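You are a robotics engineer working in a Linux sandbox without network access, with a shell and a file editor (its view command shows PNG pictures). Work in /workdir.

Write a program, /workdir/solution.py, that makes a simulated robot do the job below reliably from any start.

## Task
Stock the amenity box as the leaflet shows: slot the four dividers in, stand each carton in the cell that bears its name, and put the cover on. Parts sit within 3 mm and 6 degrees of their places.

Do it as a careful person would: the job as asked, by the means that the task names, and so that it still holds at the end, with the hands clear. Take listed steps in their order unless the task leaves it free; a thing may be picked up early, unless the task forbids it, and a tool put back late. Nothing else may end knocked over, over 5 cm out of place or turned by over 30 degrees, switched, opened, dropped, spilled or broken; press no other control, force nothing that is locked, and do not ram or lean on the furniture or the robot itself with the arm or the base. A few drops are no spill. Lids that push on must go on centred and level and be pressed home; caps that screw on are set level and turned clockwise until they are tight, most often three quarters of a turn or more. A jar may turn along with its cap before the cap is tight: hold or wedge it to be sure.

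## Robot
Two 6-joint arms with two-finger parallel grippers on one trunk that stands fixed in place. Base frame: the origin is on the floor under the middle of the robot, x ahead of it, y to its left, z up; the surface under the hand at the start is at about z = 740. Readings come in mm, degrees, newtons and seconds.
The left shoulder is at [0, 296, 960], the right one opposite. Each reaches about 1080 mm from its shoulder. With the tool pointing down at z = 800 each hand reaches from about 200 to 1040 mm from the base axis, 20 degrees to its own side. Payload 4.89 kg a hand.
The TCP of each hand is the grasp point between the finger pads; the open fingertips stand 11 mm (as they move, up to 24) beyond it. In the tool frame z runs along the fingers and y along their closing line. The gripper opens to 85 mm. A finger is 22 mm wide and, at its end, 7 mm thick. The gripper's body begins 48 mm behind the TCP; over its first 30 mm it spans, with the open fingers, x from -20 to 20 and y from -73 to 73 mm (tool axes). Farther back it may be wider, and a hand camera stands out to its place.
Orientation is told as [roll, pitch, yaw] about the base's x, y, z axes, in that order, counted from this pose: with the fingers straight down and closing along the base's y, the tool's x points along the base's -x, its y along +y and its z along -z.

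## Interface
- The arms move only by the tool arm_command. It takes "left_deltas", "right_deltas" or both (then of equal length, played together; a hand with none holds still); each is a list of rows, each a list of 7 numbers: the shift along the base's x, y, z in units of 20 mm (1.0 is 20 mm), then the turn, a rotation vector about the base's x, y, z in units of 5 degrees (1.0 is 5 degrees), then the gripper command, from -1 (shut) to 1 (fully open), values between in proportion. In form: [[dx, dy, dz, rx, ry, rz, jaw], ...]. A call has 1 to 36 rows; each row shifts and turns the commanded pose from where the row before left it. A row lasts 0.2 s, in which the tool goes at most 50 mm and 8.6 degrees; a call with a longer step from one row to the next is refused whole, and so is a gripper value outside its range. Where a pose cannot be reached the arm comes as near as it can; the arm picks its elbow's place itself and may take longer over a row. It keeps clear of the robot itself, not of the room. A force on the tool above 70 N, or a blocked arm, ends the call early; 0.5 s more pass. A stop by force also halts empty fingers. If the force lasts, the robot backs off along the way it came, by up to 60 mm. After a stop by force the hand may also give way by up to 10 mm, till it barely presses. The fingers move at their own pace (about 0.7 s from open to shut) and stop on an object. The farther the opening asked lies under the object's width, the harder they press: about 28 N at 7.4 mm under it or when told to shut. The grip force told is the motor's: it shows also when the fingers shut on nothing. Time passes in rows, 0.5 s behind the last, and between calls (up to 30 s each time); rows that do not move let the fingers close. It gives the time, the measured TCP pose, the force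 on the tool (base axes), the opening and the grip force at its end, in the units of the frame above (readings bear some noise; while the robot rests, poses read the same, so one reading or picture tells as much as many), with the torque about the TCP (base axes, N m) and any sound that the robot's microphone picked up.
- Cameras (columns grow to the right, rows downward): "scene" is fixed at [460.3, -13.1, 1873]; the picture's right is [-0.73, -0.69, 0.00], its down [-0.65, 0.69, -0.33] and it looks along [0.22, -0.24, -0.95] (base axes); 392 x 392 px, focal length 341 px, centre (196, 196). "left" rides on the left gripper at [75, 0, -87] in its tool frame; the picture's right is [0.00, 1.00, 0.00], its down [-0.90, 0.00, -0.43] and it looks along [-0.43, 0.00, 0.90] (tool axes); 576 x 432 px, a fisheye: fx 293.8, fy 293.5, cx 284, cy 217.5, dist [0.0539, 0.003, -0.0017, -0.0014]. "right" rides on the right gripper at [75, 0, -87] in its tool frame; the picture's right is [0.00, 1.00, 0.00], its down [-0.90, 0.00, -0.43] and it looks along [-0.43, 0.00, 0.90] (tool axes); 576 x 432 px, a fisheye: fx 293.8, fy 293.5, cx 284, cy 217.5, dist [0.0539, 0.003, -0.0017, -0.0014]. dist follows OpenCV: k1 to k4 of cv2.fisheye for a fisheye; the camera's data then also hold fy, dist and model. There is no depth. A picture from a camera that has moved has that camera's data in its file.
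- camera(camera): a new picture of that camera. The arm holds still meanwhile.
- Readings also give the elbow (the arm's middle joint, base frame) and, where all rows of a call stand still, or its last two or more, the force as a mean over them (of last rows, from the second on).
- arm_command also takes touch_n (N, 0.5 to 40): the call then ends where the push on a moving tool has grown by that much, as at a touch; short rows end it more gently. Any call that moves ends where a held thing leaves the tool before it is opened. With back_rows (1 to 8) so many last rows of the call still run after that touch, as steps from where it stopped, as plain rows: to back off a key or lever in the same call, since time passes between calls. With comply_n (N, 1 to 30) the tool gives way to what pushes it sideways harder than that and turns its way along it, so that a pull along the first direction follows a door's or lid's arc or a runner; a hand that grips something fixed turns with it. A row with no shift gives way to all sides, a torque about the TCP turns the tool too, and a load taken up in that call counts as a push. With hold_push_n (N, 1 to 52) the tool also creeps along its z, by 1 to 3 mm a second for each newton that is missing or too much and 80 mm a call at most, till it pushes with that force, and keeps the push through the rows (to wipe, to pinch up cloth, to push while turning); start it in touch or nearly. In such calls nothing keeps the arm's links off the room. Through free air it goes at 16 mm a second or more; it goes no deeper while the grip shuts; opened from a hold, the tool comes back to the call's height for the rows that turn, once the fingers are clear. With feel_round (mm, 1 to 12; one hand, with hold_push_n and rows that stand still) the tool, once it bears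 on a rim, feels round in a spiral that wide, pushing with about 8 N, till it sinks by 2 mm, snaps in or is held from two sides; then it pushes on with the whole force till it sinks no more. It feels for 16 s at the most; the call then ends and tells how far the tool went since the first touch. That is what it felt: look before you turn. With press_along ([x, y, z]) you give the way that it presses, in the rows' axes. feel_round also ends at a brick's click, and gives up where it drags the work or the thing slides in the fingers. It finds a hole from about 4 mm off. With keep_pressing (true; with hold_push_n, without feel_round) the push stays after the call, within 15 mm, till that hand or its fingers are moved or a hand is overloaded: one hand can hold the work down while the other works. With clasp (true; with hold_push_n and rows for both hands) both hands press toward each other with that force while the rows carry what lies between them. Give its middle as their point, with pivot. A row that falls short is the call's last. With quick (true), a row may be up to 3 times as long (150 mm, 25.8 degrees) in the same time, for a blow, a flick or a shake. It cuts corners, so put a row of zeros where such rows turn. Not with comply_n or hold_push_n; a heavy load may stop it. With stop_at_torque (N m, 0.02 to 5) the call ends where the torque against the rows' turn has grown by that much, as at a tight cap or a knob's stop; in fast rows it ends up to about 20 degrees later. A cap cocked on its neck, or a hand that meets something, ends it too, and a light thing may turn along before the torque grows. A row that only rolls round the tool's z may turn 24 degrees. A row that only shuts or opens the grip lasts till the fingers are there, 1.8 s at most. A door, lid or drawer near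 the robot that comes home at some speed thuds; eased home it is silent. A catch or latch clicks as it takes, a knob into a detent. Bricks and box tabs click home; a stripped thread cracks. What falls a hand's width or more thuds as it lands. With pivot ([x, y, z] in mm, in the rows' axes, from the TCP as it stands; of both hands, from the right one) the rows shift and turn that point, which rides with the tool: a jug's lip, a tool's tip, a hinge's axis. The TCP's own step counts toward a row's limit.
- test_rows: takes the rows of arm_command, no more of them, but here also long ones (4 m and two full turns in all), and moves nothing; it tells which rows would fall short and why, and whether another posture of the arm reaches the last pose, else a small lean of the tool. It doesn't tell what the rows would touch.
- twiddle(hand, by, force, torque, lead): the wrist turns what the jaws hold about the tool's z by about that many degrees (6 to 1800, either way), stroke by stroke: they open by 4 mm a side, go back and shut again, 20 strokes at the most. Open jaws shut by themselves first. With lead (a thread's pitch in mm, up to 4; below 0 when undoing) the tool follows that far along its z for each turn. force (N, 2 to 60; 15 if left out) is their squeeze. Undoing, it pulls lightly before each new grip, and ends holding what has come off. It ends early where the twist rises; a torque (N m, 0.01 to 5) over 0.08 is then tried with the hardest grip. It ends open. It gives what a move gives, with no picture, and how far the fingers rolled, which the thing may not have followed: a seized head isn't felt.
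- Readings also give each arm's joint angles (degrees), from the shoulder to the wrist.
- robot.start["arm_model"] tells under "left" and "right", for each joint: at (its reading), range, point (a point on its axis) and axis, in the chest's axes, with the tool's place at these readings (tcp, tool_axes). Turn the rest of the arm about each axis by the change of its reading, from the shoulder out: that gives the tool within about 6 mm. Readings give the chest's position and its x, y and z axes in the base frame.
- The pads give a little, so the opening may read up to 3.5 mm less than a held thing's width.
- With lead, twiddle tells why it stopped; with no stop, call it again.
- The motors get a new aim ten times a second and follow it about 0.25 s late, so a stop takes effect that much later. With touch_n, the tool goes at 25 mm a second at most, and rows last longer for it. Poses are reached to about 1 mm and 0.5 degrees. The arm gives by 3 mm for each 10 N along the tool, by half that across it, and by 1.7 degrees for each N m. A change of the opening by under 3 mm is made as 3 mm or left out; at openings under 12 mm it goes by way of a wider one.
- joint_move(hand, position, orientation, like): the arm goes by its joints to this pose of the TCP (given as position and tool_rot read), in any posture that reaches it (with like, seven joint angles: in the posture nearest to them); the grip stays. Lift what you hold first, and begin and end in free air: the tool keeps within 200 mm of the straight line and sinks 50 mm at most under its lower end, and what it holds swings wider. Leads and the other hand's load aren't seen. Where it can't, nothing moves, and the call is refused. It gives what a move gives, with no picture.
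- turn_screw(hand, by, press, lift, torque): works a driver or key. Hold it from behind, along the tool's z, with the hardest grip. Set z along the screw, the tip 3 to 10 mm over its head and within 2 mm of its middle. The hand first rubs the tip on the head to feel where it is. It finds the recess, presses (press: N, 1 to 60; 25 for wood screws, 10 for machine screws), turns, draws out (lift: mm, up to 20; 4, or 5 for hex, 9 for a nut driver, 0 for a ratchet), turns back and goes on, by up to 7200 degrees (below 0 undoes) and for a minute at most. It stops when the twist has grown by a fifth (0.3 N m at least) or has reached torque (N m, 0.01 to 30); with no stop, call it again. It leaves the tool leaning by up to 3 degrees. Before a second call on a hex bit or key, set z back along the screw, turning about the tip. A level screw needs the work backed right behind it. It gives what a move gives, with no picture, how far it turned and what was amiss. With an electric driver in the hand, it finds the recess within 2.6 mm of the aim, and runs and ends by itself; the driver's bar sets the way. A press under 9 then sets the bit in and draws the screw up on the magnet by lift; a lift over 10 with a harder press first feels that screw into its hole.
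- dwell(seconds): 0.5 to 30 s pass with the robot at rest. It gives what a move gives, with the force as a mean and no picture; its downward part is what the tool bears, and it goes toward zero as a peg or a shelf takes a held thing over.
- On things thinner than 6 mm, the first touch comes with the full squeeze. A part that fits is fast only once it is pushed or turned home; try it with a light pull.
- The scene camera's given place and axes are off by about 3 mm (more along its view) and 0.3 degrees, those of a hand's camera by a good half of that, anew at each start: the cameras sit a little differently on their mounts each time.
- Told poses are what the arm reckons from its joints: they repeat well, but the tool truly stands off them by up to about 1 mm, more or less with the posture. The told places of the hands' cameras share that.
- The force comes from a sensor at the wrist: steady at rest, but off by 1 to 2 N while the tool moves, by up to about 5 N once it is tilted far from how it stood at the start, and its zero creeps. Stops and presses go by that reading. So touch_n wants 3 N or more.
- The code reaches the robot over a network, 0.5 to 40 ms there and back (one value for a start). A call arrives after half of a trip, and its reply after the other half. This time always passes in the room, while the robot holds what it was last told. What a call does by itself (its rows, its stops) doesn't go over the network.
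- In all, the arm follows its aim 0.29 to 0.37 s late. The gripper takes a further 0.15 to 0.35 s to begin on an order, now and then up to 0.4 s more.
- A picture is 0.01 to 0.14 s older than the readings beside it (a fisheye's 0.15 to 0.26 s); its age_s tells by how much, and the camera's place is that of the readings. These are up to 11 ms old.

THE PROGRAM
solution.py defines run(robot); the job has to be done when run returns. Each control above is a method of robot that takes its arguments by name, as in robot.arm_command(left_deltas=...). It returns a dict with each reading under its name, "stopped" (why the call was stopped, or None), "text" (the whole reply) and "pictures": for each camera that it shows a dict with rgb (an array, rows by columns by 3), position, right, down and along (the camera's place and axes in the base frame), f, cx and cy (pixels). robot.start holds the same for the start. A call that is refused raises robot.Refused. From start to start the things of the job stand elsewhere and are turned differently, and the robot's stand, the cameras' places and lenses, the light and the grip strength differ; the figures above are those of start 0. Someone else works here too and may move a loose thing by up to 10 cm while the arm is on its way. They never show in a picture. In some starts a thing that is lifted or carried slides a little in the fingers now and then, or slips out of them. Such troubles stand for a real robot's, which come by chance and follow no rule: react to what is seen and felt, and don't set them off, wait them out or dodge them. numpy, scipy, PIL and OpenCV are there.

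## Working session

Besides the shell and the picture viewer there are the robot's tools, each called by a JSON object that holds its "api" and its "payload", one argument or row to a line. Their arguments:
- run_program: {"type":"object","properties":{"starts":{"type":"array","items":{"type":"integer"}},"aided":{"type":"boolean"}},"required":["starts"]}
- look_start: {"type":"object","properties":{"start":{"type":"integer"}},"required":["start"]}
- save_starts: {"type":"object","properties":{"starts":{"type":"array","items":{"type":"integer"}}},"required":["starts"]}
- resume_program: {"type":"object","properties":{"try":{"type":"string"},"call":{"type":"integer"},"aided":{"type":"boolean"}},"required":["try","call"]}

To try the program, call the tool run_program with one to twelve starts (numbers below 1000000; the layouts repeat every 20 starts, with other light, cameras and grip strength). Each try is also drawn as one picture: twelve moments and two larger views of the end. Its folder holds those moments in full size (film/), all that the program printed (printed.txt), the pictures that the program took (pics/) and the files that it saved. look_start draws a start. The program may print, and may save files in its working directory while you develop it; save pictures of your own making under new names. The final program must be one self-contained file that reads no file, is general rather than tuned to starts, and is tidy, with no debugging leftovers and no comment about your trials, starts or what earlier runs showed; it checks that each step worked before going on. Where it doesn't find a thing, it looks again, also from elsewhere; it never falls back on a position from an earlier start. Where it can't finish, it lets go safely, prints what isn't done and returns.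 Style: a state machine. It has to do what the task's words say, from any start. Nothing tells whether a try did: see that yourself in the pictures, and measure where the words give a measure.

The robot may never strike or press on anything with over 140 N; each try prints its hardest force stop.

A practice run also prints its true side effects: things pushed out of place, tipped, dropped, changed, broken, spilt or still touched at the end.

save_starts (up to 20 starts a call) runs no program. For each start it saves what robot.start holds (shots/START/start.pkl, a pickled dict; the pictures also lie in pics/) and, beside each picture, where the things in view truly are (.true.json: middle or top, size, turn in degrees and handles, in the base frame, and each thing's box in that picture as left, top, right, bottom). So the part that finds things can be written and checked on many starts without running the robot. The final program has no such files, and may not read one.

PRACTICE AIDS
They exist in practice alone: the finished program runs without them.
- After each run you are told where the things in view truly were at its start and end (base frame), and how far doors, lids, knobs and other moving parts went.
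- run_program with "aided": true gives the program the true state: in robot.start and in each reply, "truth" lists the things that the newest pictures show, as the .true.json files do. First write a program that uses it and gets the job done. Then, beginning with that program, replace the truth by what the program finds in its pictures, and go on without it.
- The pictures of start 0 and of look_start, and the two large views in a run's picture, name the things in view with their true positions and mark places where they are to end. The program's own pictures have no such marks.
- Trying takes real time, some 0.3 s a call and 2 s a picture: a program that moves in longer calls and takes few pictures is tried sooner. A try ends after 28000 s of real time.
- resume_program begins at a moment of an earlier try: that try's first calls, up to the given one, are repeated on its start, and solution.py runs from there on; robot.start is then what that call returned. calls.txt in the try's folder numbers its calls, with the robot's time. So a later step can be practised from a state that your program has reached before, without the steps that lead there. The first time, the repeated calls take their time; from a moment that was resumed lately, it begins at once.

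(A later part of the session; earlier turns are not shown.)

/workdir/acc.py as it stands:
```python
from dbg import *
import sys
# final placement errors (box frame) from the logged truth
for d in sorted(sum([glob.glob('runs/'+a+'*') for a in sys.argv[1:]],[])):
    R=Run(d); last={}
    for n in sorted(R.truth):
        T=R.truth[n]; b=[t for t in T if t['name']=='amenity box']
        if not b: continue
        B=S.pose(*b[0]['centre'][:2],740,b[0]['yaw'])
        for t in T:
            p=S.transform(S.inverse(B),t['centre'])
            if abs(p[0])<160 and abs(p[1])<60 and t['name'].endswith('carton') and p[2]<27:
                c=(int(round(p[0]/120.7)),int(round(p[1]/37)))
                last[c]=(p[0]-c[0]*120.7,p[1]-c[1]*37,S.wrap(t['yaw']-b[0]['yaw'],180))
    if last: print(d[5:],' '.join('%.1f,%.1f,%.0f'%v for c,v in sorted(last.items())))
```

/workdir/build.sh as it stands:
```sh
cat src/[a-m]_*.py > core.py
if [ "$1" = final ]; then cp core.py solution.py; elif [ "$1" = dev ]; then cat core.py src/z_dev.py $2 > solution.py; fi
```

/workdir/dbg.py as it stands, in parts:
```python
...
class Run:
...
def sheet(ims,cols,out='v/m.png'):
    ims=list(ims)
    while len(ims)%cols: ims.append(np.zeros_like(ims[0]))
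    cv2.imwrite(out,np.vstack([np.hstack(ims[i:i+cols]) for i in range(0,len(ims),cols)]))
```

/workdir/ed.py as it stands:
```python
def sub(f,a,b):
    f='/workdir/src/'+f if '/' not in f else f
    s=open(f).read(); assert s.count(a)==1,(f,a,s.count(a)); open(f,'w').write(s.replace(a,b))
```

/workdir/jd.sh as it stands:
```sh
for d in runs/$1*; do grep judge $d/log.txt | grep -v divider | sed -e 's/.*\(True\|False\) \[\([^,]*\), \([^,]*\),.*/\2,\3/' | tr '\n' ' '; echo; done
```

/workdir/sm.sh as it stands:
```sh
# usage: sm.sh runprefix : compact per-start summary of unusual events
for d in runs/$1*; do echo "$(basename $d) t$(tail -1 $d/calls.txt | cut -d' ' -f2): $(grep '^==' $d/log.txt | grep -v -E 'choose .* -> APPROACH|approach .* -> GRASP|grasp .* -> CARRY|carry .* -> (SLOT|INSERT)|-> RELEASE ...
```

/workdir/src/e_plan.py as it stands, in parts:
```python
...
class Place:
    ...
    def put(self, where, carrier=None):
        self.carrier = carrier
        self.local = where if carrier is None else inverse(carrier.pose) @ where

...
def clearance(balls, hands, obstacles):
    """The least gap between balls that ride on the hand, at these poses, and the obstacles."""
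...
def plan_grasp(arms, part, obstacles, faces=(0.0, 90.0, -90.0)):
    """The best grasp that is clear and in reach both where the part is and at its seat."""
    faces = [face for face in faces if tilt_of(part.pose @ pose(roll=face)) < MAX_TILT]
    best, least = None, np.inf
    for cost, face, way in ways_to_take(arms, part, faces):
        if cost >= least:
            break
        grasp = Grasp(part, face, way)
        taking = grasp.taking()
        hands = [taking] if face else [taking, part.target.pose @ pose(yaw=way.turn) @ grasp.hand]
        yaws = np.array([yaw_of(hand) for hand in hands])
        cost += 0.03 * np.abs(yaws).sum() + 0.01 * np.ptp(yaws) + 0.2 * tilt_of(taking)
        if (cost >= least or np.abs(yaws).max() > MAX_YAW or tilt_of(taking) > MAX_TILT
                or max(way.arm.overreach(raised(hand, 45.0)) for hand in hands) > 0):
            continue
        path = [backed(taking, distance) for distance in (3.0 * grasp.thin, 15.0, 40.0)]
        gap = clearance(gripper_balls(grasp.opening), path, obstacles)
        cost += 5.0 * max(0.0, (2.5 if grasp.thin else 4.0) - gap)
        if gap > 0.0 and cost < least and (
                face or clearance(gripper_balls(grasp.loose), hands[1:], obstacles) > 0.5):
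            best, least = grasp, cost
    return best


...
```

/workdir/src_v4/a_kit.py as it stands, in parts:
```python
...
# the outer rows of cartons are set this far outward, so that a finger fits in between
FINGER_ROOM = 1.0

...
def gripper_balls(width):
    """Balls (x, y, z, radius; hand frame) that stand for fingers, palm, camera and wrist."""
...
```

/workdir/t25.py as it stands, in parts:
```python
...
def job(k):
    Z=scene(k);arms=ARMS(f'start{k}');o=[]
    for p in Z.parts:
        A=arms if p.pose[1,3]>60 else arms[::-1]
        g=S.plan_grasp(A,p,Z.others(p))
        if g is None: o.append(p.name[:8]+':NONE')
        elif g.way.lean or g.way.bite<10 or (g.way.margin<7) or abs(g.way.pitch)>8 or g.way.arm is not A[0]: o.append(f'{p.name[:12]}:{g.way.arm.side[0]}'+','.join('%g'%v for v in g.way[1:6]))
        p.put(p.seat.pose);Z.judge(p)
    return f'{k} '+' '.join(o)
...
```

```bash
cd /workdir && sh jd.sh 026 | cut -c1-260; echo; for d in runs/026*; do grep -v "fit#" $d/log.txt | awk '/touch_n.: 5.0/{l=$0} /on_insert .* carton -> /{print l}' | sed -E 's/.*-> [-0-9.]+ [-0-9.]+ ([0-9.]+) [-0-9.]+ ([-0-9.]+) .*/\1/' | tr '\n' ' '; echo; done
```

```text
0.8,0.1 1.3,0.2 0.9,0.1 0.4,0.2 0.2,0.0 0.3,0.6 0.0,0.4 1.6,0.3 0.4,0.6 0.7,0.6 1.2,0.1 1.3,1.1 1.0,0.2 0.3,0.1 0.3,0.0 0.3,0.6 0.9,0.1 1.4,0.3 1.0,0.1 
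0.3,0.1 0.2,0.4 0.5,0.9 0.2,0.0 0.5,0.8 0.7,0.2 1.3,0.9 0.6,0.5 0.3,0.5 1.5,0.4 0.5,0.3 0.4,1.1 0.7,0.1 0.4,0.9 0.2,0.5 1.5,1.2 0.6,2.0 0.9,2.0 1.1,1.1 0.2,0.2 0.4,0.4 0.4,1.1 0.7,0.1 0.5,0.8 0.3,0.4 0.6,1.2 0.2,0.6 0.8,0.2 
0.1,0.4 0.7,0.2 0.8,0.2 0.3,0.3 0.5,0.2 0.2,0.5 1.3,0.2 1.4,0.6 0.9,0.3 0.9,0.2 0.5,0.2 0.8,0.2 0.6,0.3 0.1,0.3 0.3,0.2 0.2,0.3 1.1,0.3 0.2,3.5 1.4,0.4 0.2,0.4 0.9,0.2 0.7,0.2 0.1,0.3 0.3,0.2 0.1,0.3 1.0,0.4 0.8,0.2 0.3,0.7 
1.4,0.1 4.0,0.7 1.6,0.2 1.3,0.1 1.2,0.2 0.1,0.4 0.5,0.2 1.0,0.8 0.8,0.5 0.1,0.3 0.3,0.1 0.4,0.1 1.0,0.1 1.2,0.3 1.0,0.3 0.3,0.4 0.8,0.2 0.3,0.8 0.8,0.5 0.6,0.3 0.0,0.1 0.8,0.1 1.2,0.3 0.6,0.3 0.1,0.4 0.6,0.2 0.6,0.8 0.9,0.3 0.4,0.1 0.5,0.1 0.0,0.4 
3.9,0.6 1.6,0.1 1.1,0.2 1.4,0.0 0.4,0.1 0.0,0.3 0.3,0.9 1.3,0.6 0.6,0.3 1.2,0.6 1.2,0.5 1.4,0.0 0.9,0.1 0.9,0.4 0.2,3.7 2.3,0.5 0.0,0.2 1.4,0.2 1.1,0.1 0.8,0.3 0.2,0.2 0.5,0.9 0.9,0.8 0.4,0.4 1.3,0.5 0.5,0.5 
0.9,0.2 0.5,0.1 1.0,0.4 0.3,0.0 0.3,0.5 0.2,0.4 0.0,0.0 0.4,0.5 0.9,0.1 0.6,0.1 0.6,0.3 0.5,0.2 1.3,0.4 0.4,0.1 0.3,0.4 0.1,0.4 0.1,1.0 0.1,0.5 0.1,0.1 
0.9,0.1 1.3,0.4 0.5,0.4 0.3,0.6 0.5,0.5 0.0,0.1 1.3,0.3 1.3,1.4 1.2,0.4 1.1,0.3 1.1,0.1 1.4,0.5 0.4,0.4 0.3,0.6 0.4,0.5 0.1,0.0 0.7,0.2 1.2,1.2 0.1,0.0 
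267.6,2.5 2.7,0.3 0.8,0.1 0.6,0.1 0.9,0.1 0.3,0.4 0.6,0.2 1.0,0.1 0.1,0.7 0.6,1.1 0.3,0.5 0.4,0.4 0.9,0.1 0.8,0.2 0.9,0.0 0.3,0.3 0.8,0.3 1.0,0.1 0.2,0.8 0.6,1.1 0.3,0.6 
0.2,0.0 0.4,0.2 0.4,0.5 0.4,0.1 0.7,0.1 0.6,0.2 0.1,0.9 1.3,0.2 0.1,0.3 0.0,0.3 0.4,0.0 0.4,0.3 0.1,0.4 0.4,0.1 0.6,0.1 0.7,0.1 0.2,0.9 0.7,0.2 0.7,0.1 
0.2,0.5 1.3,0.4 0.3,0.4 216.8,271.4 0.3,0.5 0.4,0.2 0.5,0.6 0.8,1.0 0.3,0.3 0.6,0.4 0.6,0.4 0.3,0.5 1.1,0.4 0.3,0.4 0.4,0.6 0.5,0.1 0.6,0.6 0.5,1.0 0.0,0.4 0.3,0.8 
0.0,0.5 1.6,0.5 1.0,0.1 0.1,0.6 0.0,0.8 0.5,0.2 0.3,0.5 0.6,0.5 1.1,0.2 0.9,0.1 0.0,0.4 1.1,0.4 1.0,0.1 0.0,0.6 0.1,0.7 0.4,0.2 0.5,0.4 0.7,0.4 0.1,0.4 
0.5,0.2 0.5,0.3 1.1,0.4 0.5,0.3 0.2,0.3 0.4,1.5 1.6,0.6 0.5,0.1 0.7,0.1 0.7,0.1 0.3,0.3 0.4,0.5 1.3,0.5 0.7,0.5 0.1,0.4 1.2,1.6 1.7,0.6 0.3,0.0 0.1,0.8 

795.0 794.9 795.4 795.5 795.7 795.2 795.3 796.3 797.2 
795.3 795.8 798.3 796.3 795.3 795.0 795.7 794.8 817.3 795.4 800.0 
795.0 795.5 795.5 795.4 794.9 794.7 796.0 795.9 796.0 799.6 
796.7 799.6 799.4 794.8 795.0 794.6 797.2 795.1 795.0 795.1 
795.8 794.9 796.7 795.6 796.2 795.0 794.7 795.0 795.1 795.1 799.6 799.6 
797.2 794.5 794.8 800.9 795.3 798.2 798.9 796.4 795.6 
794.9 795.0 796.5 795.6 795.5 795.6 795.9 796.0 796.0 
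795.3 796.2 796.8 795.6 795.5 794.7 795.4 795.9 795.1 802.4 
795.5 796.1 795.2 795.5 795.3 795.5 795.8 796.3 794.9 
796.0 795.1 794.9 796.1 794.9 795.1 796.1 794.9 795.4 
795.0 794.7 794.5 799.5 794.8 794.8 799.2 796.2 795.2 
794.9 795.8 795.8 795.4 794.7 800.8 795.4 796.4 795.0 
```

```bash
cd /workdir && python - <<'EOF'
from ed import sub
sub('a_kit.py', "FINGER_ROOM = 1.0", "FINGER_ROOM = 0.8")
sub('e_plan.py', "face or clearance(gripper_balls(grasp.loose), hands[1:], obstacles) > 0.5):", "face or clearance(gripper_balls(grasp.width), hands[1:], obstacles) > 0.3):")
sub('/workdir/t25.py', "p.put(p.seat.pose)", "p.put(p.target.pose)")
EOF
sh build.sh dev; python t25.py 2>&1 | tail -30; cat mkdrop.sh drop.py
```

```text
0 
1 shoe sponge :r0,-8,-6,10,7
2 shower cap c:r0,-8,6,10,7
3 
4 shoe sponge :l8,0,0,10,7 cotton buds :r0,0,6,10,7
5 shoe sponge :r-8,-16,0,10,7
6 shoe sponge :l0,0,0,10,7 dental kit c:r0,0,-6,10,7
7 
8 
9 
10 
11 
12 dental kit c:r-40,-8,-6,10,7
13 
14 
15 
16 shoe sponge :l0,0,0,10,7
17 
18 second short:l0,-16,0,10,7
19 
# usage: mkdrop.sh "drop indices" "keep indices" "shares" "rolls"
sed -e "s/PARTS_PLACEHOLDER/[$1]/; s/KEEP_PLACEHOLDER/[$2]/; s/SHARES_PLACEHOLDER/[$3]/; s/ROLLS_PLACEHOLDER/[$4]/" drop.py > v/drop_now.py; sh build.sh dev v/drop_now.py


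# ---- practice harness: let go of parts on purpose to exercise the recovery
_DROP = dict(parts=PARTS_PLACEHOLDER)
_done = set()
_c0 = Job.on_carry
def _carry(self):
    part, arm = self.part, self.arm
    k = self.scene.parts.index(part)
    if k in _done or k not in _DROP["parts"]:
        return _c0(self)
    _done.add(k)
    rng = np.random.default_rng(int(abs(self.robot.start["left_position"][0]) * 1000 + self.scene.box.pose[0, 3]) + k)
    goal = self.hand_at(at_height(part.show, part.hover))
    share = rng.choice(SHARES_PLACEHOLDER)
    legs = between(arm.aim, goal, 5.0, 2.0)
    spot = legs[int(share * (len(legs) - 1))]
    roll = rng.choice(ROLLS_PLACEHOLDER) if part is not self.scene.cover else 0
    self.travel(arm, raised(spot, 15.0 if roll else 0.0) @ pose(roll=roll))
    arm.set_opening(self.grasp.width + 30)
    print(f"== test_drop {part.name} share {share} roll {roll} -> DROPPED")
    return State.DROPPED
Job.on_carry = _carry
_ch0 = Job.on_choose
def _choose(self):
    for k, p in enumerate(self.scene.parts):
        if k not in KEEP_PLACEHOLDER: p.seated = True; p.doubted = False
    return _ch0(self)
Job.on_choose = _choose
_fi0 = Job.on_finish
def _finish(self):
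    if self.part is not None and not self.part.seated:
        print(f"== test_skip {self.part.name} -> FAILED")
        self.part.seated = True
        return State.CHOOSE
    return _fi0(self)
Job.on_finish = _finish
_ob0 = Scene.over_box
MAX_TRIES = 5
```

```bash
cd /workdir && for f in $(grep -l "left the tool" runs/*/log.txt); do grep -v "fit#" $f | awk -v f=$f '/left the tool/{l=$0; g=1} /^==/{if(g){print f, substr(l,1,60), $0; g=0}}'; done | cut -c1-170; ls runs | wc -l
```

```text
runs/013_start2/log.txt   l n7  -> 655.9 234.1 833.6 13.5 0.0 -0.1 F[0.5, 0.2, -0.4] == on_grasp first long divider -> CARRY
runs/013_start6/log.txt   l n4  -> 728.9 232.8 838.0 12.1 0.1 0.4 F[0.1, 0.4, -1.2]  == on_regrip second short divider -> CARRY
runs/014_start6/log.txt   l n4  -> 726.1 215.6 836.0 11.4 -0.2 0.2 F[-0.7, -0.1, -0. == on_regrip second short divider -> CARRY
runs/014_start7/log.txt   r n25  -> 622.5 -271.6 836.9 88.7 -0.4 -0.1 F[0.4, 0.1, -0 == on_carry shoe sponge carton -> DROPPED
runs/017_start22/log.txt   l n20  -> 690.0 182.9 860.6 -21.6 -0.2 0.3 F[0.6, 0.3, -0. == on_carry second long divider -> DROPPED
runs/017_start28/log.txt   r n7  -> 795.4 -307.8 837.9 -13.8 -0.1 0.0 F[0.4, 0.5, -0. == on_grasp dental kit carton -> CARRY
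runs/019_start3/log.txt   r n5  -> 568.8 -381.6 812.5 38.9 0.1 -0.5 F[0.2, 0.0, -0.6 == on_grasp comb carton -> DROPPED
runs/020_start1/log.txt   l n7  -> 579.1 396.2 818.8 9.1 0.0 -0.1 F[-0.9, -0.1, -0.1 == on_grasp first long divider -> DROPPED
runs/020_start1/log.txt   l n7  -> 655.6 368.5 820.8 8.6 0.0 0.1 F[0.2, -1.0, 0.5] T == on_grasp second short divider -> DROPPED
runs/021_start11/log.txt   l n6  -> 641.6 72.4 839.9 -91.4 -0.1 -0.1 F[0.1, -0.1, 0.3 == on_carry first long divider -> DROPPED
runs/021_start11/log.txt   l n16  -> 642.5 106.5 839.5 -6.4 0.9 0.5 F[0.2, -0.9, 1.1] == on_carry second short divider -> DROPPED
runs/021_start5/log.txt   l n32  -> 680.5 329.3 842.6 -51.8 0.3 15.7 F[0.3, 0.5, -0. == on_hand_over second short divider -> DROPPED
runs/022_start22/log.txt   r n18  -> 813.5 -254.8 838.1 -73.6 -0.5 0.0 F[0.3, -0.4, - == on_carry hand cream carton -> DROPPED
runs/022_start23/log.txt   l n20  -> 589.5 37.6 835.5 -89.9 -0.3 -0.2 F[0.2, -0.1, 0. == on_carry first long divider -> DROPPED
runs/022_start37/log.txt   l n7  -> 656.4 251.4 825.9 19.7 -0.1 0.0 F[0.7, -0.5, -0.3 == on_grasp second short divider -> DROPPED
runs/024_start22/log.txt   r n5  -> 614.6 -97.6 863.6 -1.6 -0.3 0.1 F[-0.3, -0.6, -0. == on_dropped cover -> SEARCH
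runs/024_start22/log.txt   r n7  -> 615.2 -96.5 863.8 -2.0 -0.5 0.0 F[0.0, -0.6, -0.1 == on_grasp cover -> DROPPED
runs/024_start32/log.txt   r n7  -> 647.7 -379.5 830.4 -75.2 8.0 0.3 F[-0.1, -0.2, -1 == on_grasp shoe sponge carton -> DROPPED
runs/024_start32/log.txt   r n7  -> 597.5 -2.4 861.2 1.7 0.0 0.3 F[-0.2, -0.5, -1.4]  == on_grasp cover -> DROPPED
runs/026_start48/log.txt   l n7  -> 673.6 266.5 835.0 -1.9 0.2 0.0 F[0.1, -0.4, 0.0]  == on_grasp first long divider -> DROPPED
runs/029_start52/log.txt   r n18  -> 767.8 109.9 841.1 -88.6 -0.1 -0.0 F[0.4, 0.9, -0 == on_carry cotton buds carton -> DROPPED
109
```

```bash
cd /workdir && sh mkdrop.sh "5,8,12,13" "0,1,2,3,4,5,6,7,8,9,10,11,12,13" "0.88,0.94,1.0" "0" && tail -5 solution.py
```

```text
        return State.CHOOSE
    return _fi0(self)
Job.on_finish = _finish
_ob0 = Scene.over_box
MAX_TRIES = 5
```

{"api": "run_program", "payload": {
  "starts": [43,47,49,50],
  "aided": true
}}

```text
start 43: the program ran to its end; ended at 1877 s after 821 calls; force stops 0; side effects: none; picture: runs/030_start43/film.png
truly, at the start (base frame, mm): amenity box middle [590.0, -50.0, 755.0], turned -90.0 degrees; long divider middle [500.0, 302.0, 756.0], turned -2.0 degrees; short divider middle [497.0, 218.0, 756.0], turned -2.0 degrees; long divider middle [498.0, 260.0, 756.0], turned -2.0 degrees; short divider middle [496.0, 177.0, 756.0], turned -2.0 degrees; shower cap carton middle [627.0, -250.0, 757.0], turned -9.0 degrees; cotton buds carton middle [360.0, -480.0, 757.0], turned 4.0 degrees; shoe sponge carton middle [394.0, -389.0, 757.0], turned -76.0 degrees; dental kit carton middle [404.0, -278.0, 757.0], turned -6.0 degrees; dental kit carton middle [722.0, -143.0, 757.0], turned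 86.0 degrees; comb carton middle [553.0, -367.0, 757.0], turned 33.0 degrees; sewing kit carton middle [438.0, -519.0, 757.0], turned -103.0 degrees; ear plugs carton middle [743.0, -288.0, 757.0], turned 2.0 degrees; hand cream carton middle [732.0, -474.0, 757.0], turned 49.0 degrees; bamboo cover middle [422.0, -31.0, 771.0], turned -95.0 degrees; divider stand middle [498.0, 239.0, 746.0], turned -92.0 degrees
truly, at the end (base frame, mm): amenity box middle [586.0, -48.0, 755.0], turned -90.0 degrees; long divider middle [567.0, -48.0, 758.0], turned -90.0 degrees; short divider middle [586.0, -134.0, 758.0], turned 0.0 degrees; long divider middle [605.0, -48.0, 758.0], turned -90.0 degrees; short divider middle [587.0, 39.0, 758.0], turned 0.0 degrees; shower cap carton middle [550.0, 72.0, 764.0], turned -90.0 degrees; cotton buds carton middle [587.0, 72.0, 764.0], turned 90.0 degrees; shoe sponge carton middle [625.0, 73.0, 764.0], turned -90.0 degrees; dental kit carton middle [588.0, -44.0, 773.0], turned -90.0 degrees; dental kit carton middle [401.0, -276.0, 757.0], turned -6.0 degrees; comb carton middle [626.0, -48.0, 764.0], turned 89.0 degrees; sewing kit carton middle [548.0, -169.0, 764.0], turned -91.0 degrees; ear plugs carton middle [588.0, -167.0, 773.0], turned 90.0 degrees; hand cream carton middle [624.0, -169.0, 764.0], turned 90.0 degrees; bamboo cover middle [422.0, -31.0, 771.0], turned -95.0 degrees; divider stand middle [498.0, 239.0, 746.0], turned -92.0 degrees
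The box is stocked and covered.

start 47: the program ran to its end; ended at 1106 s after 471 calls; force stops 0; side effects: none; picture: runs/030_start47/film.png
truly, at the start (base frame, mm): amenity box middle [603.0, 128.0, 755.0], turned -97.0 degrees; long divider middle [563.0, 514.0, 756.0], turned -7.0 degrees; short divider middle [553.0, 430.0, 756.0], turned -7.0 degrees; long divider middle [558.0, 472.0, 756.0], turned -7.0 degrees; short divider middle [548.0, 389.0, 756.0], turned -7.0 degrees; shower cap carton middle [363.0, -161.0, 757.0], turned 149.0 degrees; cotton buds carton middle [505.0, -216.0, 757.0], turned -59.0 degrees; shoe sponge carton middle [615.0, -396.0, 757.0], turned 89.0 degrees; dental kit carton middle [752.0, -267.0, 757.0], turned -75.0 degrees; dental kit carton middle [640.0, -181.0, 757.0], turned -89.0 degrees; comb carton middle [582.0, -166.0, 757.0], turned -95.0 degrees; sewing kit carton middle [394.0, -324.0, 757.0], turned 72.0 degrees; ear plugs carton middle [532.0, -335.0, 757.0], turned 24.0 degrees; hand cream carton middle [440.0, -212.0, 757.0], turned -76.0 degrees; bamboo cover middle [393.0, 86.0, 771.0], turned -93.0 degrees; divider stand middle [555.0, 451.0, 746.0], turned -97.0 degrees
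truly, at the end (base frame, mm): amenity box middle [600.0, 126.0, 755.0], turned -97.0 degrees; bamboo cover middle [600.0, 126.0, 778.0], turned -97.0 degrees; divider stand middle [555.0, 451.0, 746.0], turned -96.0 degrees
The box is stocked and covered.

start 49: the program ran to its end; ended at 1206 s after 522 calls; force stops 0; side effects: none; picture: runs/030_start49/film.png
truly, at the start (base frame, mm): amenity box middle [633.0, 8.0, 755.0], turned -88.0 degrees; long divider middle [583.0, 364.0, 756.0], turned -3.0 degrees; short divider middle [578.0, 280.0, 756.0], turned -3.0 degrees; long divider middle [581.0, 322.0, 756.0], turned -3.0 degrees; short divider middle [576.0, 238.0, 756.0], turned -3.0 degrees; shower cap carton middle [467.0, -331.0, 757.0], turned -72.0 degrees; cotton buds carton middle [383.0, -314.0, 757.0], turned 153.0 degrees; shoe sponge carton middle [421.0, -423.0, 757.0], turned 31.0 degrees; dental kit carton middle [543.0, -282.0, 757.0], turned -89.0 degrees; dental kit carton middle [685.0, -349.0, 757.0], turned -69.0 degrees; comb carton middle [599.0, -281.0, 757.0], turned -85.0 degrees; sewing kit carton middle [538.0, -456.0, 757.0], turned 160.0 degrees; ear plugs carton middle [507.0, -151.0, 757.0], turned -102.0 degrees; hand cream carton middle [423.0, -484.0, 757.0], turned 168.0 degrees; bamboo cover middle [395.0, -16.0, 771.0], turned -87.0 degrees; divider stand middle [579.0, 301.0, 746.0], turned -93.0 degrees
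truly, at the end (base frame, mm): amenity box middle [630.0, 12.0, 755.0], turned -88.0 degrees; long divider middle [612.0, 11.0, 758.0], turned -88.0 degrees; short divider middle [633.0, -75.0, 758.0], turned 2.0 degrees; long divider middle [649.0, 12.0, 758.0], turned -88.0 degrees; short divider middle [628.0, 98.0, 758.0], turned 1.0 degrees; shower cap carton middle [588.0, 131.0, 764.0], turned -88.0 degrees; cotton buds carton middle [626.0, 132.0, 764.0], turned 92.0 degrees; shoe sponge carton middle [665.0, 133.0, 764.0], turned 92.0 degrees; dental kit carton middle [593.0, 10.0, 764.0], turned -88.0 degrees; dental kit carton middle [631.0, 11.0, 764.0], turned -88.0 degrees; comb carton middle [669.0, 13.0, 764.0], turned -88.0 degrees; sewing kit carton middle [601.0, -191.0, 767.0], turned -10.0 degrees; bamboo cover middle [630.0, 11.0, 778.0], turned -88.0 degrees; divider stand middle [579.0, 301.0, 746.0], turned -93.0 degrees
The box is stocked and covered.

start 50: the program ran to its end; ended at 1042 s after 444 calls; force stops 0; side effects: none; picture: runs/030_start50/film.png
truly, at the start (base frame, mm): amenity box middle [695.0, 51.0, 755.0], turned -85.0 degrees; long divider middle [585.0, 442.0, 756.0], turned -28.0 degrees; short divider middle [545.0, 368.0, 756.0], turned -28.0 degrees; long divider middle [565.0, 405.0, 756.0], turned -28.0 degrees; short divider middle [525.0, 331.0, 756.0], turned -28.0 degrees; shower cap carton middle [554.0, -102.0, 757.0], turned -81.0 degrees; cotton buds carton middle [443.0, -172.0, 757.0], turned 167.0 degrees; shoe sponge carton middle [467.0, -476.0, 757.0], turned -156.0 degrees; dental kit carton middle [872.0, -232.0, 757.0], turned -138.0 degrees; dental kit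 carton middle [770.0, -222.0, 757.0], turned -89.0 degrees; comb carton middle [464.0, -240.0, 757.0], turned 18.0 degrees; sewing kit carton middle [572.0, -327.0, 757.0], turned -117.0 degrees; ear plugs carton middle [606.0, -171.0, 757.0], turned 20.0 degrees; hand cream carton middle [388.0, -326.0, 757.0], turned -142.0 degrees; bamboo cover middle [450.0, 39.0, 771.0], turned -92.0 degrees; divider stand middle [555.0, 386.0, 746.0], turned -118.0 degrees
truly, at the end (base frame, mm): amenity box middle [693.0, 53.0, 755.0], turned -85.0 degrees; long divider middle [675.0, 51.0, 758.0], turned -85.0 degrees; short divider middle [701.0, -34.0, 758.0], turned 5.0 degrees; long divider middle [712.0, 54.0, 758.0], turned -85.0 degrees; short divider middle [685.0, 139.0, 758.0], turned 5.0 degrees; shower cap carton middle [644.0, 169.0, 764.0], turned -85.0 degrees; cotton buds carton middle [681.0, 173.0, 764.0], turned 95.0 degrees; shoe sponge carton middle [720.0, 175.0, 764.0], turned -85.0 degrees; dental kit carton middle [693.0, 53.0, 764.0], turned -85.0 degrees; dental kit carton middle [655.0, 50.0, 764.0], turned -85.0 degrees; comb carton middle [730.0, 56.0, 764.0], turned -85.0 degrees; sewing kit carton middle [666.0, -71.0, 764.0], turned -84.0 degrees; ear plugs carton middle [704.0, -67.0, 764.0], turned -85.0 degrees; hand cream carton middle [742.0, -64.0, 764.0], turned -85.0 degrees; bamboo cover middle [693.0, 52.0, 778.0], turned -85.0 degrees; divider stand middle [553.0, 384.0, 746.0], turned -118.0 degrees
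The box is stocked and covered.
```

```bash
cd /workdir; sh build.sh dev; sh sm.sh 030; python acc.py 030
```

```text
030_start43 t1877.1:  slot 2short>REGRIP; == test_drop cotton buds share 1.0 roll 0>DROPPED; dropped cotton buds>SEARCH; search cotton buds>CHOOSE; == test_drop dental kit share 0.88 roll 0>DROPPED; dropped dental kit>SEARCH; search dental kit>CHOOSE; carry dental kit>SET_DOWN; set_down dental kit>SEARCH; search >CHOOSE; carry dental kit>SET_DOWN; set_down dental kit>SEARCH; search >CHOOSE; carry dental kit>SET_DOWN; set_down dental kit>SEARCH; search >CHOOSE; carry dental kit>SET_DOWN; set_down dental kit>SEARCH; search >CHOOSE; choose dental kit>FINISH; == test_skip dental kit>FAILED; approach dental kit>SEARCH; search dental kit>CHOOSE; approach dental kit>SEARCH; search dental kit>CHOOSE; insert dental kit>CARRY; insert dental kit>SET_DOWN; set_down dental kit>CHOOSE; choose dental kit>FINISH; == test_skip dental kit>FAILED; insert dental kit>CARRY; insert dental kit>SET_DOWN; set_down dental kit>CHOOSE; choose dental kit>FINISH; == test_skip dental kit>FAILED; approach dental kit>SEARCH; search dental kit>CHOOSE; choose dental kit>FINISH; == test_skip dental kit>FAILED; == test_drop sewing kit share 0.94 roll 0>DROPPED; dropped sewing kit>SEARCH; search sewing kit>CHOOSE; choose dental kit>FINISH; == test_skip dental kit>FAILED; choose dental kit>FINISH; == test_skip dental kit>FAILED; choose dental kit>FINISH; == test_skip dental kit>FAILED; choose dental kit>FINISH; == test_skip dental kit>FAILED; == test_drop cover share 0.88 roll 0>DROPPED; dropped cover>SEARCH; search cover>CHOOSE; grasp cover>SET_DOWN; set_down cover>CHOOSE; grasp comb>SEARCH; search comb>CHOOSE; grasp comb>SEARCH; search comb>CHOOSE; grasp comb>SEARCH; search comb>CHOOSE; choose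 comb>FINISH; == test_skip comb>FAILED; choose dental kit>FINISH; == test_skip dental kit>FAILED; choose dental kit>FINISH; == test_skip dental kit>FAILED; approach ear plugs>SEARCH; search ear plugs>CHOOSE; approach ear plugs>SEARCH; search ear plugs>CHOOSE; approach ear plugs>NUDGE; nudge ear plugs>SEARCH; search ear plugs>CHOOSE; approach ear plugs>NUDGE; nudge ear plugs>SEARCH; search ear plugs>CHOOSE; choose ear plugs>FINISH; == test_skip ear plugs>FAILED; check sewing kit>SEARCH; search sewing kit>CHOOSE; insert cover>CARRY; insert cover>SET_DOWN; set_down cover>CHOOSE; choose comb>FINISH; == test_skip comb>FAILED; choose dental kit>FINISH; == test_skip dental kit>FAILED; choose dental kit>FINISH; == test_skip dental kit>FAILED; choose ear plugs>FINISH; == test_skip ear plugs>FAILED; insert cover>CARRY; insert cover>SET_DOWN; set_down cover>CHOOSE; choose comb>FINISH; == test_skip comb>FAILED; choose dental kit>FINISH; == test_skip dental kit>FAILED; choose dental kit>FINISH; == test_skip dental kit>FAILED; choose ear plugs>FINISH; == test_skip ear plugs>FAILED; insert cover>CARRY; insert cover>SET_DOWN; set_down cover>CHOOSE; choose comb>FINISH; == test_skip comb>FAILED; choose dental kit>FINISH; == test_skip dental kit>FAILED; choose dental kit>FINISH; == test_skip dental kit>FAILED; choose ear plugs>FINISH; == test_skip ear plugs>FAILED; choose cover>FINISH; == test_skip cover>FAILED; choose cover>FINISH; 
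030_start47 t1105.6:  == test_drop cotton buds share 0.88 roll 0>DROPPED; dropped cotton buds>SEARCH; search cotton buds>CHOOSE; == test_drop dental kit share 0.94 roll 0>DROPPED; dropped dental kit>SEARCH; search dental kit>CHOOSE; == test_drop sewing kit share 1.0 roll 0>DROPPED; dropped sewing kit>SEARCH; search sewing kit>CHOOSE; insert dental kit>CARRY; insert dental kit>SET_DOWN; set_down dental kit>CHOOSE; check sewing kit>SEARCH; search sewing kit>CHOOSE; check sewing kit>SEARCH; search sewing kit>CHOOSE; == test_drop cover share 0.88 roll 0>DROPPED; dropped cover>SEARCH; search cover>CHOOSE; grasp cover>SET_DOWN; set_down cover>CHOOSE; check sewing kit>SEARCH; search sewing kit>CHOOSE; choose cover>FINISH; 
030_start49 t1206.2:  == test_drop cotton buds share 0.88 roll 0>DROPPED; dropped cotton buds>SEARCH; search cotton buds>CHOOSE; == test_drop dental kit share 0.94 roll 0>DROPPED; dropped dental kit>SEARCH; search dental kit>CHOOSE; == test_drop sewing kit share 0.88 roll 0>DROPPED; dropped sewing kit>SEARCH; search sewing kit>CHOOSE; approach sewing kit>SEARCH; search sewing kit>CHOOSE; approach sewing kit>SEARCH; search sewing kit>CHOOSE; approach sewing kit>SEARCH; search sewing kit>CHOOSE; approach sewing kit>SEARCH; search sewing kit>CHOOSE; choose sewing kit>FINISH; == test_skip sewing kit>FAILED; choose sewing kit>FINISH; == test_skip sewing kit>FAILED; == test_drop cover share 0.88 roll 0>DROPPED; dropped cover>SEARCH; search cover>CHOOSE; grasp cover>SET_DOWN; set_down cover>CHOOSE; choose sewing kit>FINISH; == test_skip sewing kit>FAILED; approach cover>SEARCH; search cover>CHOOSE; choose cover>FINISH; 
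030_start50 t1041.9:  == test_drop cotton buds share 1.0 roll 0>DROPPED; dropped cotton buds>SEARCH; search cotton buds>CHOOSE; == test_drop dental kit share 0.88 roll 0>DROPPED; dropped dental kit>SEARCH; search dental kit>CHOOSE; approach dental kit>SEARCH; search dental kit>CHOOSE; grasp dental kit>HAND_OVER; hand_over dental kit>CARRY; == test_drop sewing kit share 1.0 roll 0>DROPPED; dropped sewing kit>SEARCH; search sewing kit>CHOOSE; check sewing kit>SEARCH; search sewing kit>CHOOSE; == test_drop cover share 0.88 roll 0>DROPPED; dropped cover>SEARCH; search cover>CHOOSE; grasp cover>SET_DOWN; set_down cover>CHOOSE; check sewing kit>SEARCH; search sewing kit>CHOOSE; choose cover>FINISH; 
030_start43 0.7,1.0,0 0.7,1.0,0 -0.3,2.0,0 0.0,3.0,-1 0.3,-1.0,-1 0.3,0.0,0 0.3,1.0,0
030_start47 -0.6,-1.1,0 0.6,1.4,0 0.1,1.6,0 -0.5,-0.3,0 -0.1,1.0,-1 -0.7,1.2,0 -0.3,0.4,-4 0.1,0.7,0 -2.4,0.7,0
030_start49 0.3,-0.8,0 0.6,0.2,0 1.0,2.2,0 0.7,-0.0,0 1.0,1.0,0 0.4,2.0,0 1.4,-0.3,0 -0.3,1.8,-1
030_start50 0.9,-1.7,0 0.1,-1.5,0 1.5,0.5,0 -0.3,-1.1,0 0.0,0.0,0 0.2,0.1,0 0.5,-0.7,1 -0.2,0.5,0 0.1,1.6,0
```

```bash
cd /workdir && grep -v "fit#" runs/030_start43/log.txt | sed -n '/test_drop dental/,/test_skip/p' | grep -v "^  [lr] n" | cut -c1-190 | head -70
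```

```text
== test_drop dental kit carton share 0.88 roll 0 -> DROPPED
== on_dropped dental kit carton -> SEARCH
  truth [([588.0, -49.0, 755.0], -90.0, 0), ([548.0, -76.0, 780.0], -91.0, 90), ([722.0, -143.0, 757.0], 86.0, 0), ([438.0, -519.0, 757.0], -103.0, 0)]
  look 46
  discover dental kit carton v[46] False 
  truth [([588.0, -49.0, 755.0], -90.0, 0), ([548.0, -76.0, 780.0], -91.0, 90), ([722.0, -143.0, 757.0], 86.0, 0), ([438.0, -519.0, 757.0], -103.0, 0)]
  look 47
  truth [([588.0, -49.0, 755.0], -90.0, 0), ([548.0, -76.0, 780.0], -91.0, 90), ([722.0, -143.0, 757.0], 86.0, 0), ([438.0, -519.0, 757.0], -103.0, 0)]
  look 48
  truth [([588.0, -49.0, 755.0], -90.0, 0), ([548.0, -76.0, 780.0], -91.0, 90), ([722.0, -143.0, 757.0], 86.0, 0), ([438.0, -519.0, 757.0], -103.0, 0)]
  look 49
  discover dental kit carton v[46, 47, 48, 49] True 710.6 -141.7 740.0 75.3 0.0 0.0
  judge dental kit carton False [92.1, 123.4, 7.5, 14.6, 0.0] at 710.6 -141.7 757.0 75.3 0.0 0.0
== on_search dental kit carton -> CHOOSE
== on_choose shoe sponge carton -> CHECK
  truth [([588.0, -49.0, 755.0], -90.0, 0), ([626.0, 73.0, 764.0], -90.0, 0)]
  look 50
  judge shoe sponge carton True [0.9, 0.8, 0.0, 0.0, 0.0] at 625.7 72.5 764.5 -90.1 0.0 0.0
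== on_check shoe sponge carton -> CHOOSE
== on_choose cotton buds carton -> CHECK
  truth [([588.0, -49.0, 755.0], -90.0, 0), ([588.0, 71.0, 764.0], 90.0, 0)]
  look 51
  judge cotton buds carton True [0.6, 0.4, 0.0, 0.0, 0.0] at 587.8 70.8 764.5 -90.1 0.0 0.0
== on_check cotton buds carton -> CHOOSE
== on_choose shower cap carton -> CHECK
  truth [([588.0, -49.0, 755.0], -90.0, 0), ([551.0, 72.0, 764.0], -90.0, 0)]
  look 52
  judge shower cap carton True [0.2, 0.4, 0.0, 0.3, 0.0] at 550.5 72.4 764.5 -90.4 0.0 0.0
== on_check shower cap carton -> CHOOSE
== on_choose comb carton -> CHECK
  truth [([588.0, -49.0, 755.0], -90.0, 0), ([627.0, -49.0, 764.0], 89.0, 0)]
  look 53
  judge comb carton True [0.2, 1.7, 0.0, 0.5, 0.0] at 626.7 -49.0 764.5 -90.7 0.0 0.0
== on_check comb carton -> CHOOSE
== on_choose dental kit carton -> APPROACH
  plan (0.0, 'right', 40.0, 0.0, 0.0, 10.0, 7.0, 0.0, 180.0)
  truth [([588.0, -49.0, 755.0], -90.0, 0), ([548.0, -76.0, 780.0], -91.0, 90), ([722.0, -143.0, 757.0], 86.0, 0), ([438.0, -519.0, 757.0], -103.0, 0)]
  look 54
  plan (0.0, 'right', 0.0, 0.0, 0.0, 10.0, 7.0, 0.0, 180.0)
  truth [([588.0, -49.0, 755.0], -90.0, 0), ([548.0, -76.0, 780.0], -91.0, 90), ([722.0, -143.0, 757.0], 86.0, 0), ([438.0, -519.0, 757.0], -103.0, 0)]
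  look 55
== on_approach dental kit carton -> GRASP
== on_grasp dental kit carton -> CARRY
  truth [([588.0, -49.0, 755.0], -90.0, 0), ([548.0, -76.0, 780.0], -91.0, 90), ([588.0, -48.0, 806.0], 90.0, 0), ([438.0, -519.0, 757.0], -103.0, 0)]
  look 56
  held True at 587.6 -48.1 805.2 89.8 -0.3 0.1 d [0.6, 0.0, -1.0, 0.0, -0.3, 0.2]
  discover box v[56] False 
== on_carry dental kit carton -> SET_DOWN
== on_set_down dental kit carton -> SEARCH
  look 57
  discover box v[57] True 587.3 -49.4 740.0 -90.2 0.0 0.0
== on_search  -> CHOOSE
== on_choose dental kit carton -> APPROACH
  plan (0.0, 'right', 0.0, 0.0, 0.0, 10.0, 7.0, 0.0, 0.0)
  truth [([588.0, -49.0, 755.0], -90.0, 0), ([548.0, -76.0, 780.0], -91.0, 90), ([404.0, -278.0, 757.0], -6.0, 0), ([438.0, -519.0, 757.0], -103.0, 0)]
  look 58
  plan (0.0, 'right', 0.0, 0.0, 0.0, 10.0, 7.0, 0.0, 0.0)
  truth [([588.0, -49.0, 755.0], -90.0, 0), ([548.0, -76.0, 780.0], -91.0, 90), ([404.0, -278.0, 757.0], -6.0, 0), ([438.0, -519.0, 757.0], -103.0, 0)]
  look 59
== on_approach dental kit carton -> GRASP
== on_grasp dental kit carton -> CARRY
  truth [([588.0, -49.0, 755.0], -90.0, 0), ([548.0, -76.0, 780.0], -91.0, 90), ([588.0, -49.0, 807.0], -90.0, 0), ([438.0, -519.0, 757.0], -103.0, 0)]
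  look 60
  held True at 587.8 -49.7 806.5 -90.3 0.3 0.0 d [-0.2, -0.1, -0.5, 0.0, 0.2, 0.1]
  discover box v[60] False 
== on_carry dental kit carton -> SET_DOWN
== on_set_down dental kit carton -> SEARCH
  look 61
  discover box v[61] True 587.3 -49.3 740.0 -90.2 0.0 0.0
== on_search  -> CHOOSE
```

```bash
cd /workdir && grep -v "fit#" runs/030_start49/log.txt | sed -n '/test_drop sewing/,/test_skip/p' | grep -v "^  [lr] n" | cut -c1-190 | head -60; cat dbg.py; cat mont.py
```

```text
== test_drop sewing kit carton share 0.88 roll 0 -> DROPPED
== on_dropped sewing kit carton -> SEARCH
  truth [([630.0, 12.0, 755.0], -88.0, 0), ([593.0, 10.0, 764.0], -88.0, 0), ([631.0, 11.0, 764.0], -88.0, 0), ([601.0, -191.0, 767.0], -10.0, 90)]
  look 75
  discover sewing kit carton v[75] False 
  truth [([630.0, 12.0, 755.0], -88.0, 0), ([593.0, 10.0, 764.0], -88.0, 0), ([631.0, 11.0, 764.0], -88.0, 0), ([601.0, -191.0, 767.0], -10.0, 90)]
  look 76
  truth [([630.0, 12.0, 755.0], -88.0, 0), ([593.0, 10.0, 764.0], -88.0, 0), ([631.0, 11.0, 764.0], -88.0, 0), ([601.0, -191.0, 767.0], -10.0, 90)]
  look 77
  truth [([630.0, 12.0, 755.0], -88.0, 0), ([593.0, 10.0, 764.0], -88.0, 0), ([631.0, 11.0, 764.0], -88.0, 0), ([601.0, -191.0, 767.0], -10.0, 90)]
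  look 78
  discover sewing kit carton v[75, 76, 77, 78] False 
  find_fallen sewing kit carton v[75, 76, 77, 78] False 
  truth [([630.0, 12.0, 755.0], -88.0, 0), ([593.0, 10.0, 764.0], -88.0, 0), ([631.0, 11.0, 764.0], -88.0, 0), ([601.0, -191.0, 767.0], -10.0, 90)]
  look 79
  truth [([630.0, 12.0, 755.0], -88.0, 0), ([593.0, 10.0, 764.0], -88.0, 0), ([631.0, 11.0, 764.0], -88.0, 0), ([601.0, -191.0, 767.0], -10.0, 90)]
  look 80
  truth [([630.0, 12.0, 755.0], -88.0, 0), ([593.0, 10.0, 764.0], -88.0, 0), ([631.0, 11.0, 764.0], -88.0, 0), ([601.0, -191.0, 767.0], -10.0, 90)]
  look 81
  truth [([630.0, 12.0, 755.0], -88.0, 0), ([593.0, 10.0, 764.0], -88.0, 0), ([631.0, 11.0, 764.0], -88.0, 0), ([601.0, -191.0, 767.0], -10.0, 90)]
  look 82
  discover sewing kit carton v[79, 80, 81, 82] True 597.9 -200.0 740.0 86.3 0.0 0.0
  judge sewing kit carton False [91.0, 1.2, 7.5, 5.6, 0.0] at 597.9 -200.0 757.0 86.3 0.0 0.0
== on_search sewing kit carton -> CHOOSE
== on_choose shoe sponge carton -> CHECK
  truth [([630.0, 12.0, 755.0], -88.0, 0), ([665.0, 133.0, 764.0], 92.0, 0)]
  look 83
  judge shoe sponge carton True [0.4, 0.9, 0.0, 0.3, 0.0] at 663.9 132.9 764.5 -87.7 0.0 0.0
== on_check shoe sponge carton -> CHOOSE
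== on_choose cotton buds carton -> CHECK
  truth [([630.0, 12.0, 755.0], -88.0, 0), ([626.0, 132.0, 764.0], 92.0, 0)]
  look 84
  judge cotton buds carton True [0.7, 0.5, 0.0, 0.3, 0.0] at 624.8 133.0 764.5 -88.7 0.0 0.0
== on_check cotton buds carton -> CHOOSE
== on_choose shower cap carton -> CHECK
  truth [([630.0, 12.0, 755.0], -88.0, 0), ([588.0, 131.0, 764.0], -88.0, 0)]
  look 85
  judge shower cap carton True [0.5, 1.0, 0.0, 0.3, 0.0] at 588.0 131.2 764.5 -88.2 0.0 0.0
== on_check shower cap carton -> CHOOSE
== on_choose comb carton -> CHECK
  truth [([630.0, 12.0, 755.0], -88.0, 0), ([669.0, 13.0, 764.0], -88.0, 0)]
  look 86
  judge comb carton True [0.1, 1.4, 0.0, 0.1, 0.0] at 668.2 13.8 764.5 -88.1 0.0 0.0
== on_check comb carton -> CHOOSE
== on_choose dental kit carton -> CHECK
  truth [([630.0, 12.0, 755.0], -88.0, 0), ([593.0, 10.0, 764.0], -88.0, 0), ([631.0, 11.0, 764.0], -88.0, 0), ([601.0, -191.0, 767.0], -10.0, 90)]
  look 87
  judge dental kit carton True [0.3, 0.2, 0.0, 0.4, 0.0] at 629.9 12.3 764.5 -87.6 0.0 0.0
== on_check dental kit carton -> CHOOSE
== on_choose dental kit carton -> CHECK
  truth [([630.0, 12.0, 755.0], -88.0, 0), ([593.0, 10.0, 764.0], -88.0, 0), ([631.0, 11.0, 764.0], -88.0, 0), ([601.0, -191.0, 767.0], -10.0, 90)]
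  look 88
  judge dental kit carton True [0.4, 0.3, 0.0, 0.1, 0.0] at 592.2 11.1 764.5 -88.0 0.0 0.0
== on_check dental kit carton -> CHOOSE
== on_choose hand cream carton -> CHECK
  truth [([630.0, 12.0, 755.0], -88.0, 0), ([673.0, -107.0, 764.0], 91.0, 0)]
  look 89
  judge hand cream carton True [0.8, 1.8, 0.0, 0.4, 0.0] at 672.4 -105.8 764.5 -88.3 0.0 0.0
== on_check hand cream carton -> CHOOSE
== on_choose ear plugs carton -> CHECK
import numpy as np, cv2, json, core as S
from cam import load
def handof(c):
    H=np.eye(4);H[:3,:3]=S.Rotation.from_matrix(np.array([c['right'],c['down'],c['along']]).T@S.CAMERA_AXES).as_matrix()
    H[:3,3]=c['position']-H[:3,:3]@S.CAMERA_PLACE;return H
def mkview(f,w=85.2,grey=None):
    c=load(f)
    if 'dist' in c: c['dist']=np.array(c['dist'])
    v=S.View(c,handof(c),w,grey,np.zeros(3)); v.rgb=c['rgb']; return v
def draw(view,shape,P,others=(),sc=2,im=None,reach=2):
    if im is None: im=cv2.resize(view.rgb[:,:,::-1],None,fx=sc,fy=sc,interpolation=cv2.INTER_CUBIC)
    pts,px,n,col=S.edges_in_view(view,shape,P,others)
    if len(pts)<1: return im
    miss,w=S.match_edges(view,px,n,col,reach)
    for p,m,ww in zip(px,miss,w):
        c=(0,255,0) if abs(m)<1 and ww>0.2 else ((0,0,255) if ww>0.2 else (255,0,255))
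        q=(p+0.5)*sc-0.5
        cv2.circle(im,(int(round(q[0]*16)),int(round(q[1]*16))),12,c,-1,cv2.LINE_AA,4)
    return im
def show(P): 
    from scipy.spatial.transform import Rotation as R
    return np.round(np.r_[P[:3,3],R.from_matrix(P[:3,:3]).as_euler('xyz',degrees=True)],2).tolist()
import pickle,glob,os
class Run:
    def __init__(s,d):
        d=sorted(glob.glob('runs/'+d+'*'))[-1] if not os.path.isdir(d) else d
        s.d=d;s.log=pickle.load(open(d+'/log.pkl','rb'))
        s.files=[f for f in sorted(glob.glob(d+'/pics/*.png'),key=lambda f:int(os.path.basename(f).split('_')[0])) if not os.path.basename(f).startswith('000')]
        s.looks={e[1]:e for e in s.log if e[0]=='look'}
        s.truth={e[1]:e[2] for e in s.log if e[0]=='truth'}
    def view(s,n):
        e=s.looks[n];c=load(s.files[n]);c['dist']=np.array(c['dist'])
        m=[x for x in s.looks.values() if x[2]==e[2]][-1][5]
        v=S.View(c,e[6] if len(e)>6 else handof(c),e[3],e[4],m);v.rgb=c['rgb'];v.n=n;return v
    def fit(s,k):
        _,vs,size,col,guess,lee,oth,reaches,P,sup=s.log[k]
        size=tuple(float(x) for x in size)
        sh=(S.box_shape() if size[0]>333 else S.cover_shape() if size[0]==137 else S.stand_shape() if size[0]==90 else S.divider_shape(size) if size[1]==5 else S.carton_shape(size,col.split()[0]))
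        O=[]
        for b,p,*c in oth:
            o=S.Shape((0,0,0),c[0] if c else ('x' if abs(np.ptp(b[0][:,2])-34)<.1 else 'wood'));o.blocks=list(b);O.append((o,p))
        return [s.view(n) for n in vs],sh,guess,lee,O,reaches,P
    def drawfit(s,k,sc=1.5,refit=False):
        V,sh,g,lee,O,re,P=s.fit(k)
        if refit: P=S.fit_edges(V,sh,g,lee,O,re).pose
        im=draw(V[0],sh,P,O,sc);cv2.putText(im,f'{s.d[5:]} fit{k} v{V[0].n}',(5,15),0,.5,(0,255,255),1);return im
def sheet(ims,cols,out='v/m.png'):
    ims=list(ims)
    while len(ims)%cols: ims.append(np.zeros_like(ims[0]))
    cv2.imwrite(out,np.vstack([np.hstack(ims[i:i+cols]) for i in range(0,len(ims),cols)]))
import sys,cv2,numpy as np
def mont(files,out,cols,scale=1.0,label=True):
    ims=[]
    for f in files:
        im=cv2.imread(f) if isinstance(f,str) else f
        im=cv2.resize(im,None,fx=scale,fy=scale,interpolation=cv2.INTER_CUBIC if scale>1 else cv2.INTER_AREA)
        if label and isinstance(f,str): cv2.putText(im,f[-34:],(3,12),0,0.4,(0,255,255),1)
        ims.append(im)
    h=max(i.shape[0] for i in ims);w=max(i.shape[1] for i in ims)
    rows=(len(ims)+cols-1)//cols
    M=np.zeros((rows*h,cols*w,3),np.uint8)
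    for k,i in enumerate(ims): M[k//cols*h:k//cols*h+i.shape[0],k%cols*w:k%cols*w+i.shape[1]]=i
    cv2.imwrite(out,M)
if __name__=='__main__':
    mont(sys.argv[4:],sys.argv[1],int(sys.argv[2]),float(sys.argv[3]))
```

```bash
cd /workdir && python - <<'EOF'
from dbg import *
A=Run('030_start43');B=Run('030_start49')
ims=[cv2.imread(A.files[n]) for n in (46,56)]+[cv2.imread(B.files[n]) for n in (75,77)]
sheet(ims,2)
EOF
```

```text
(no output)
```

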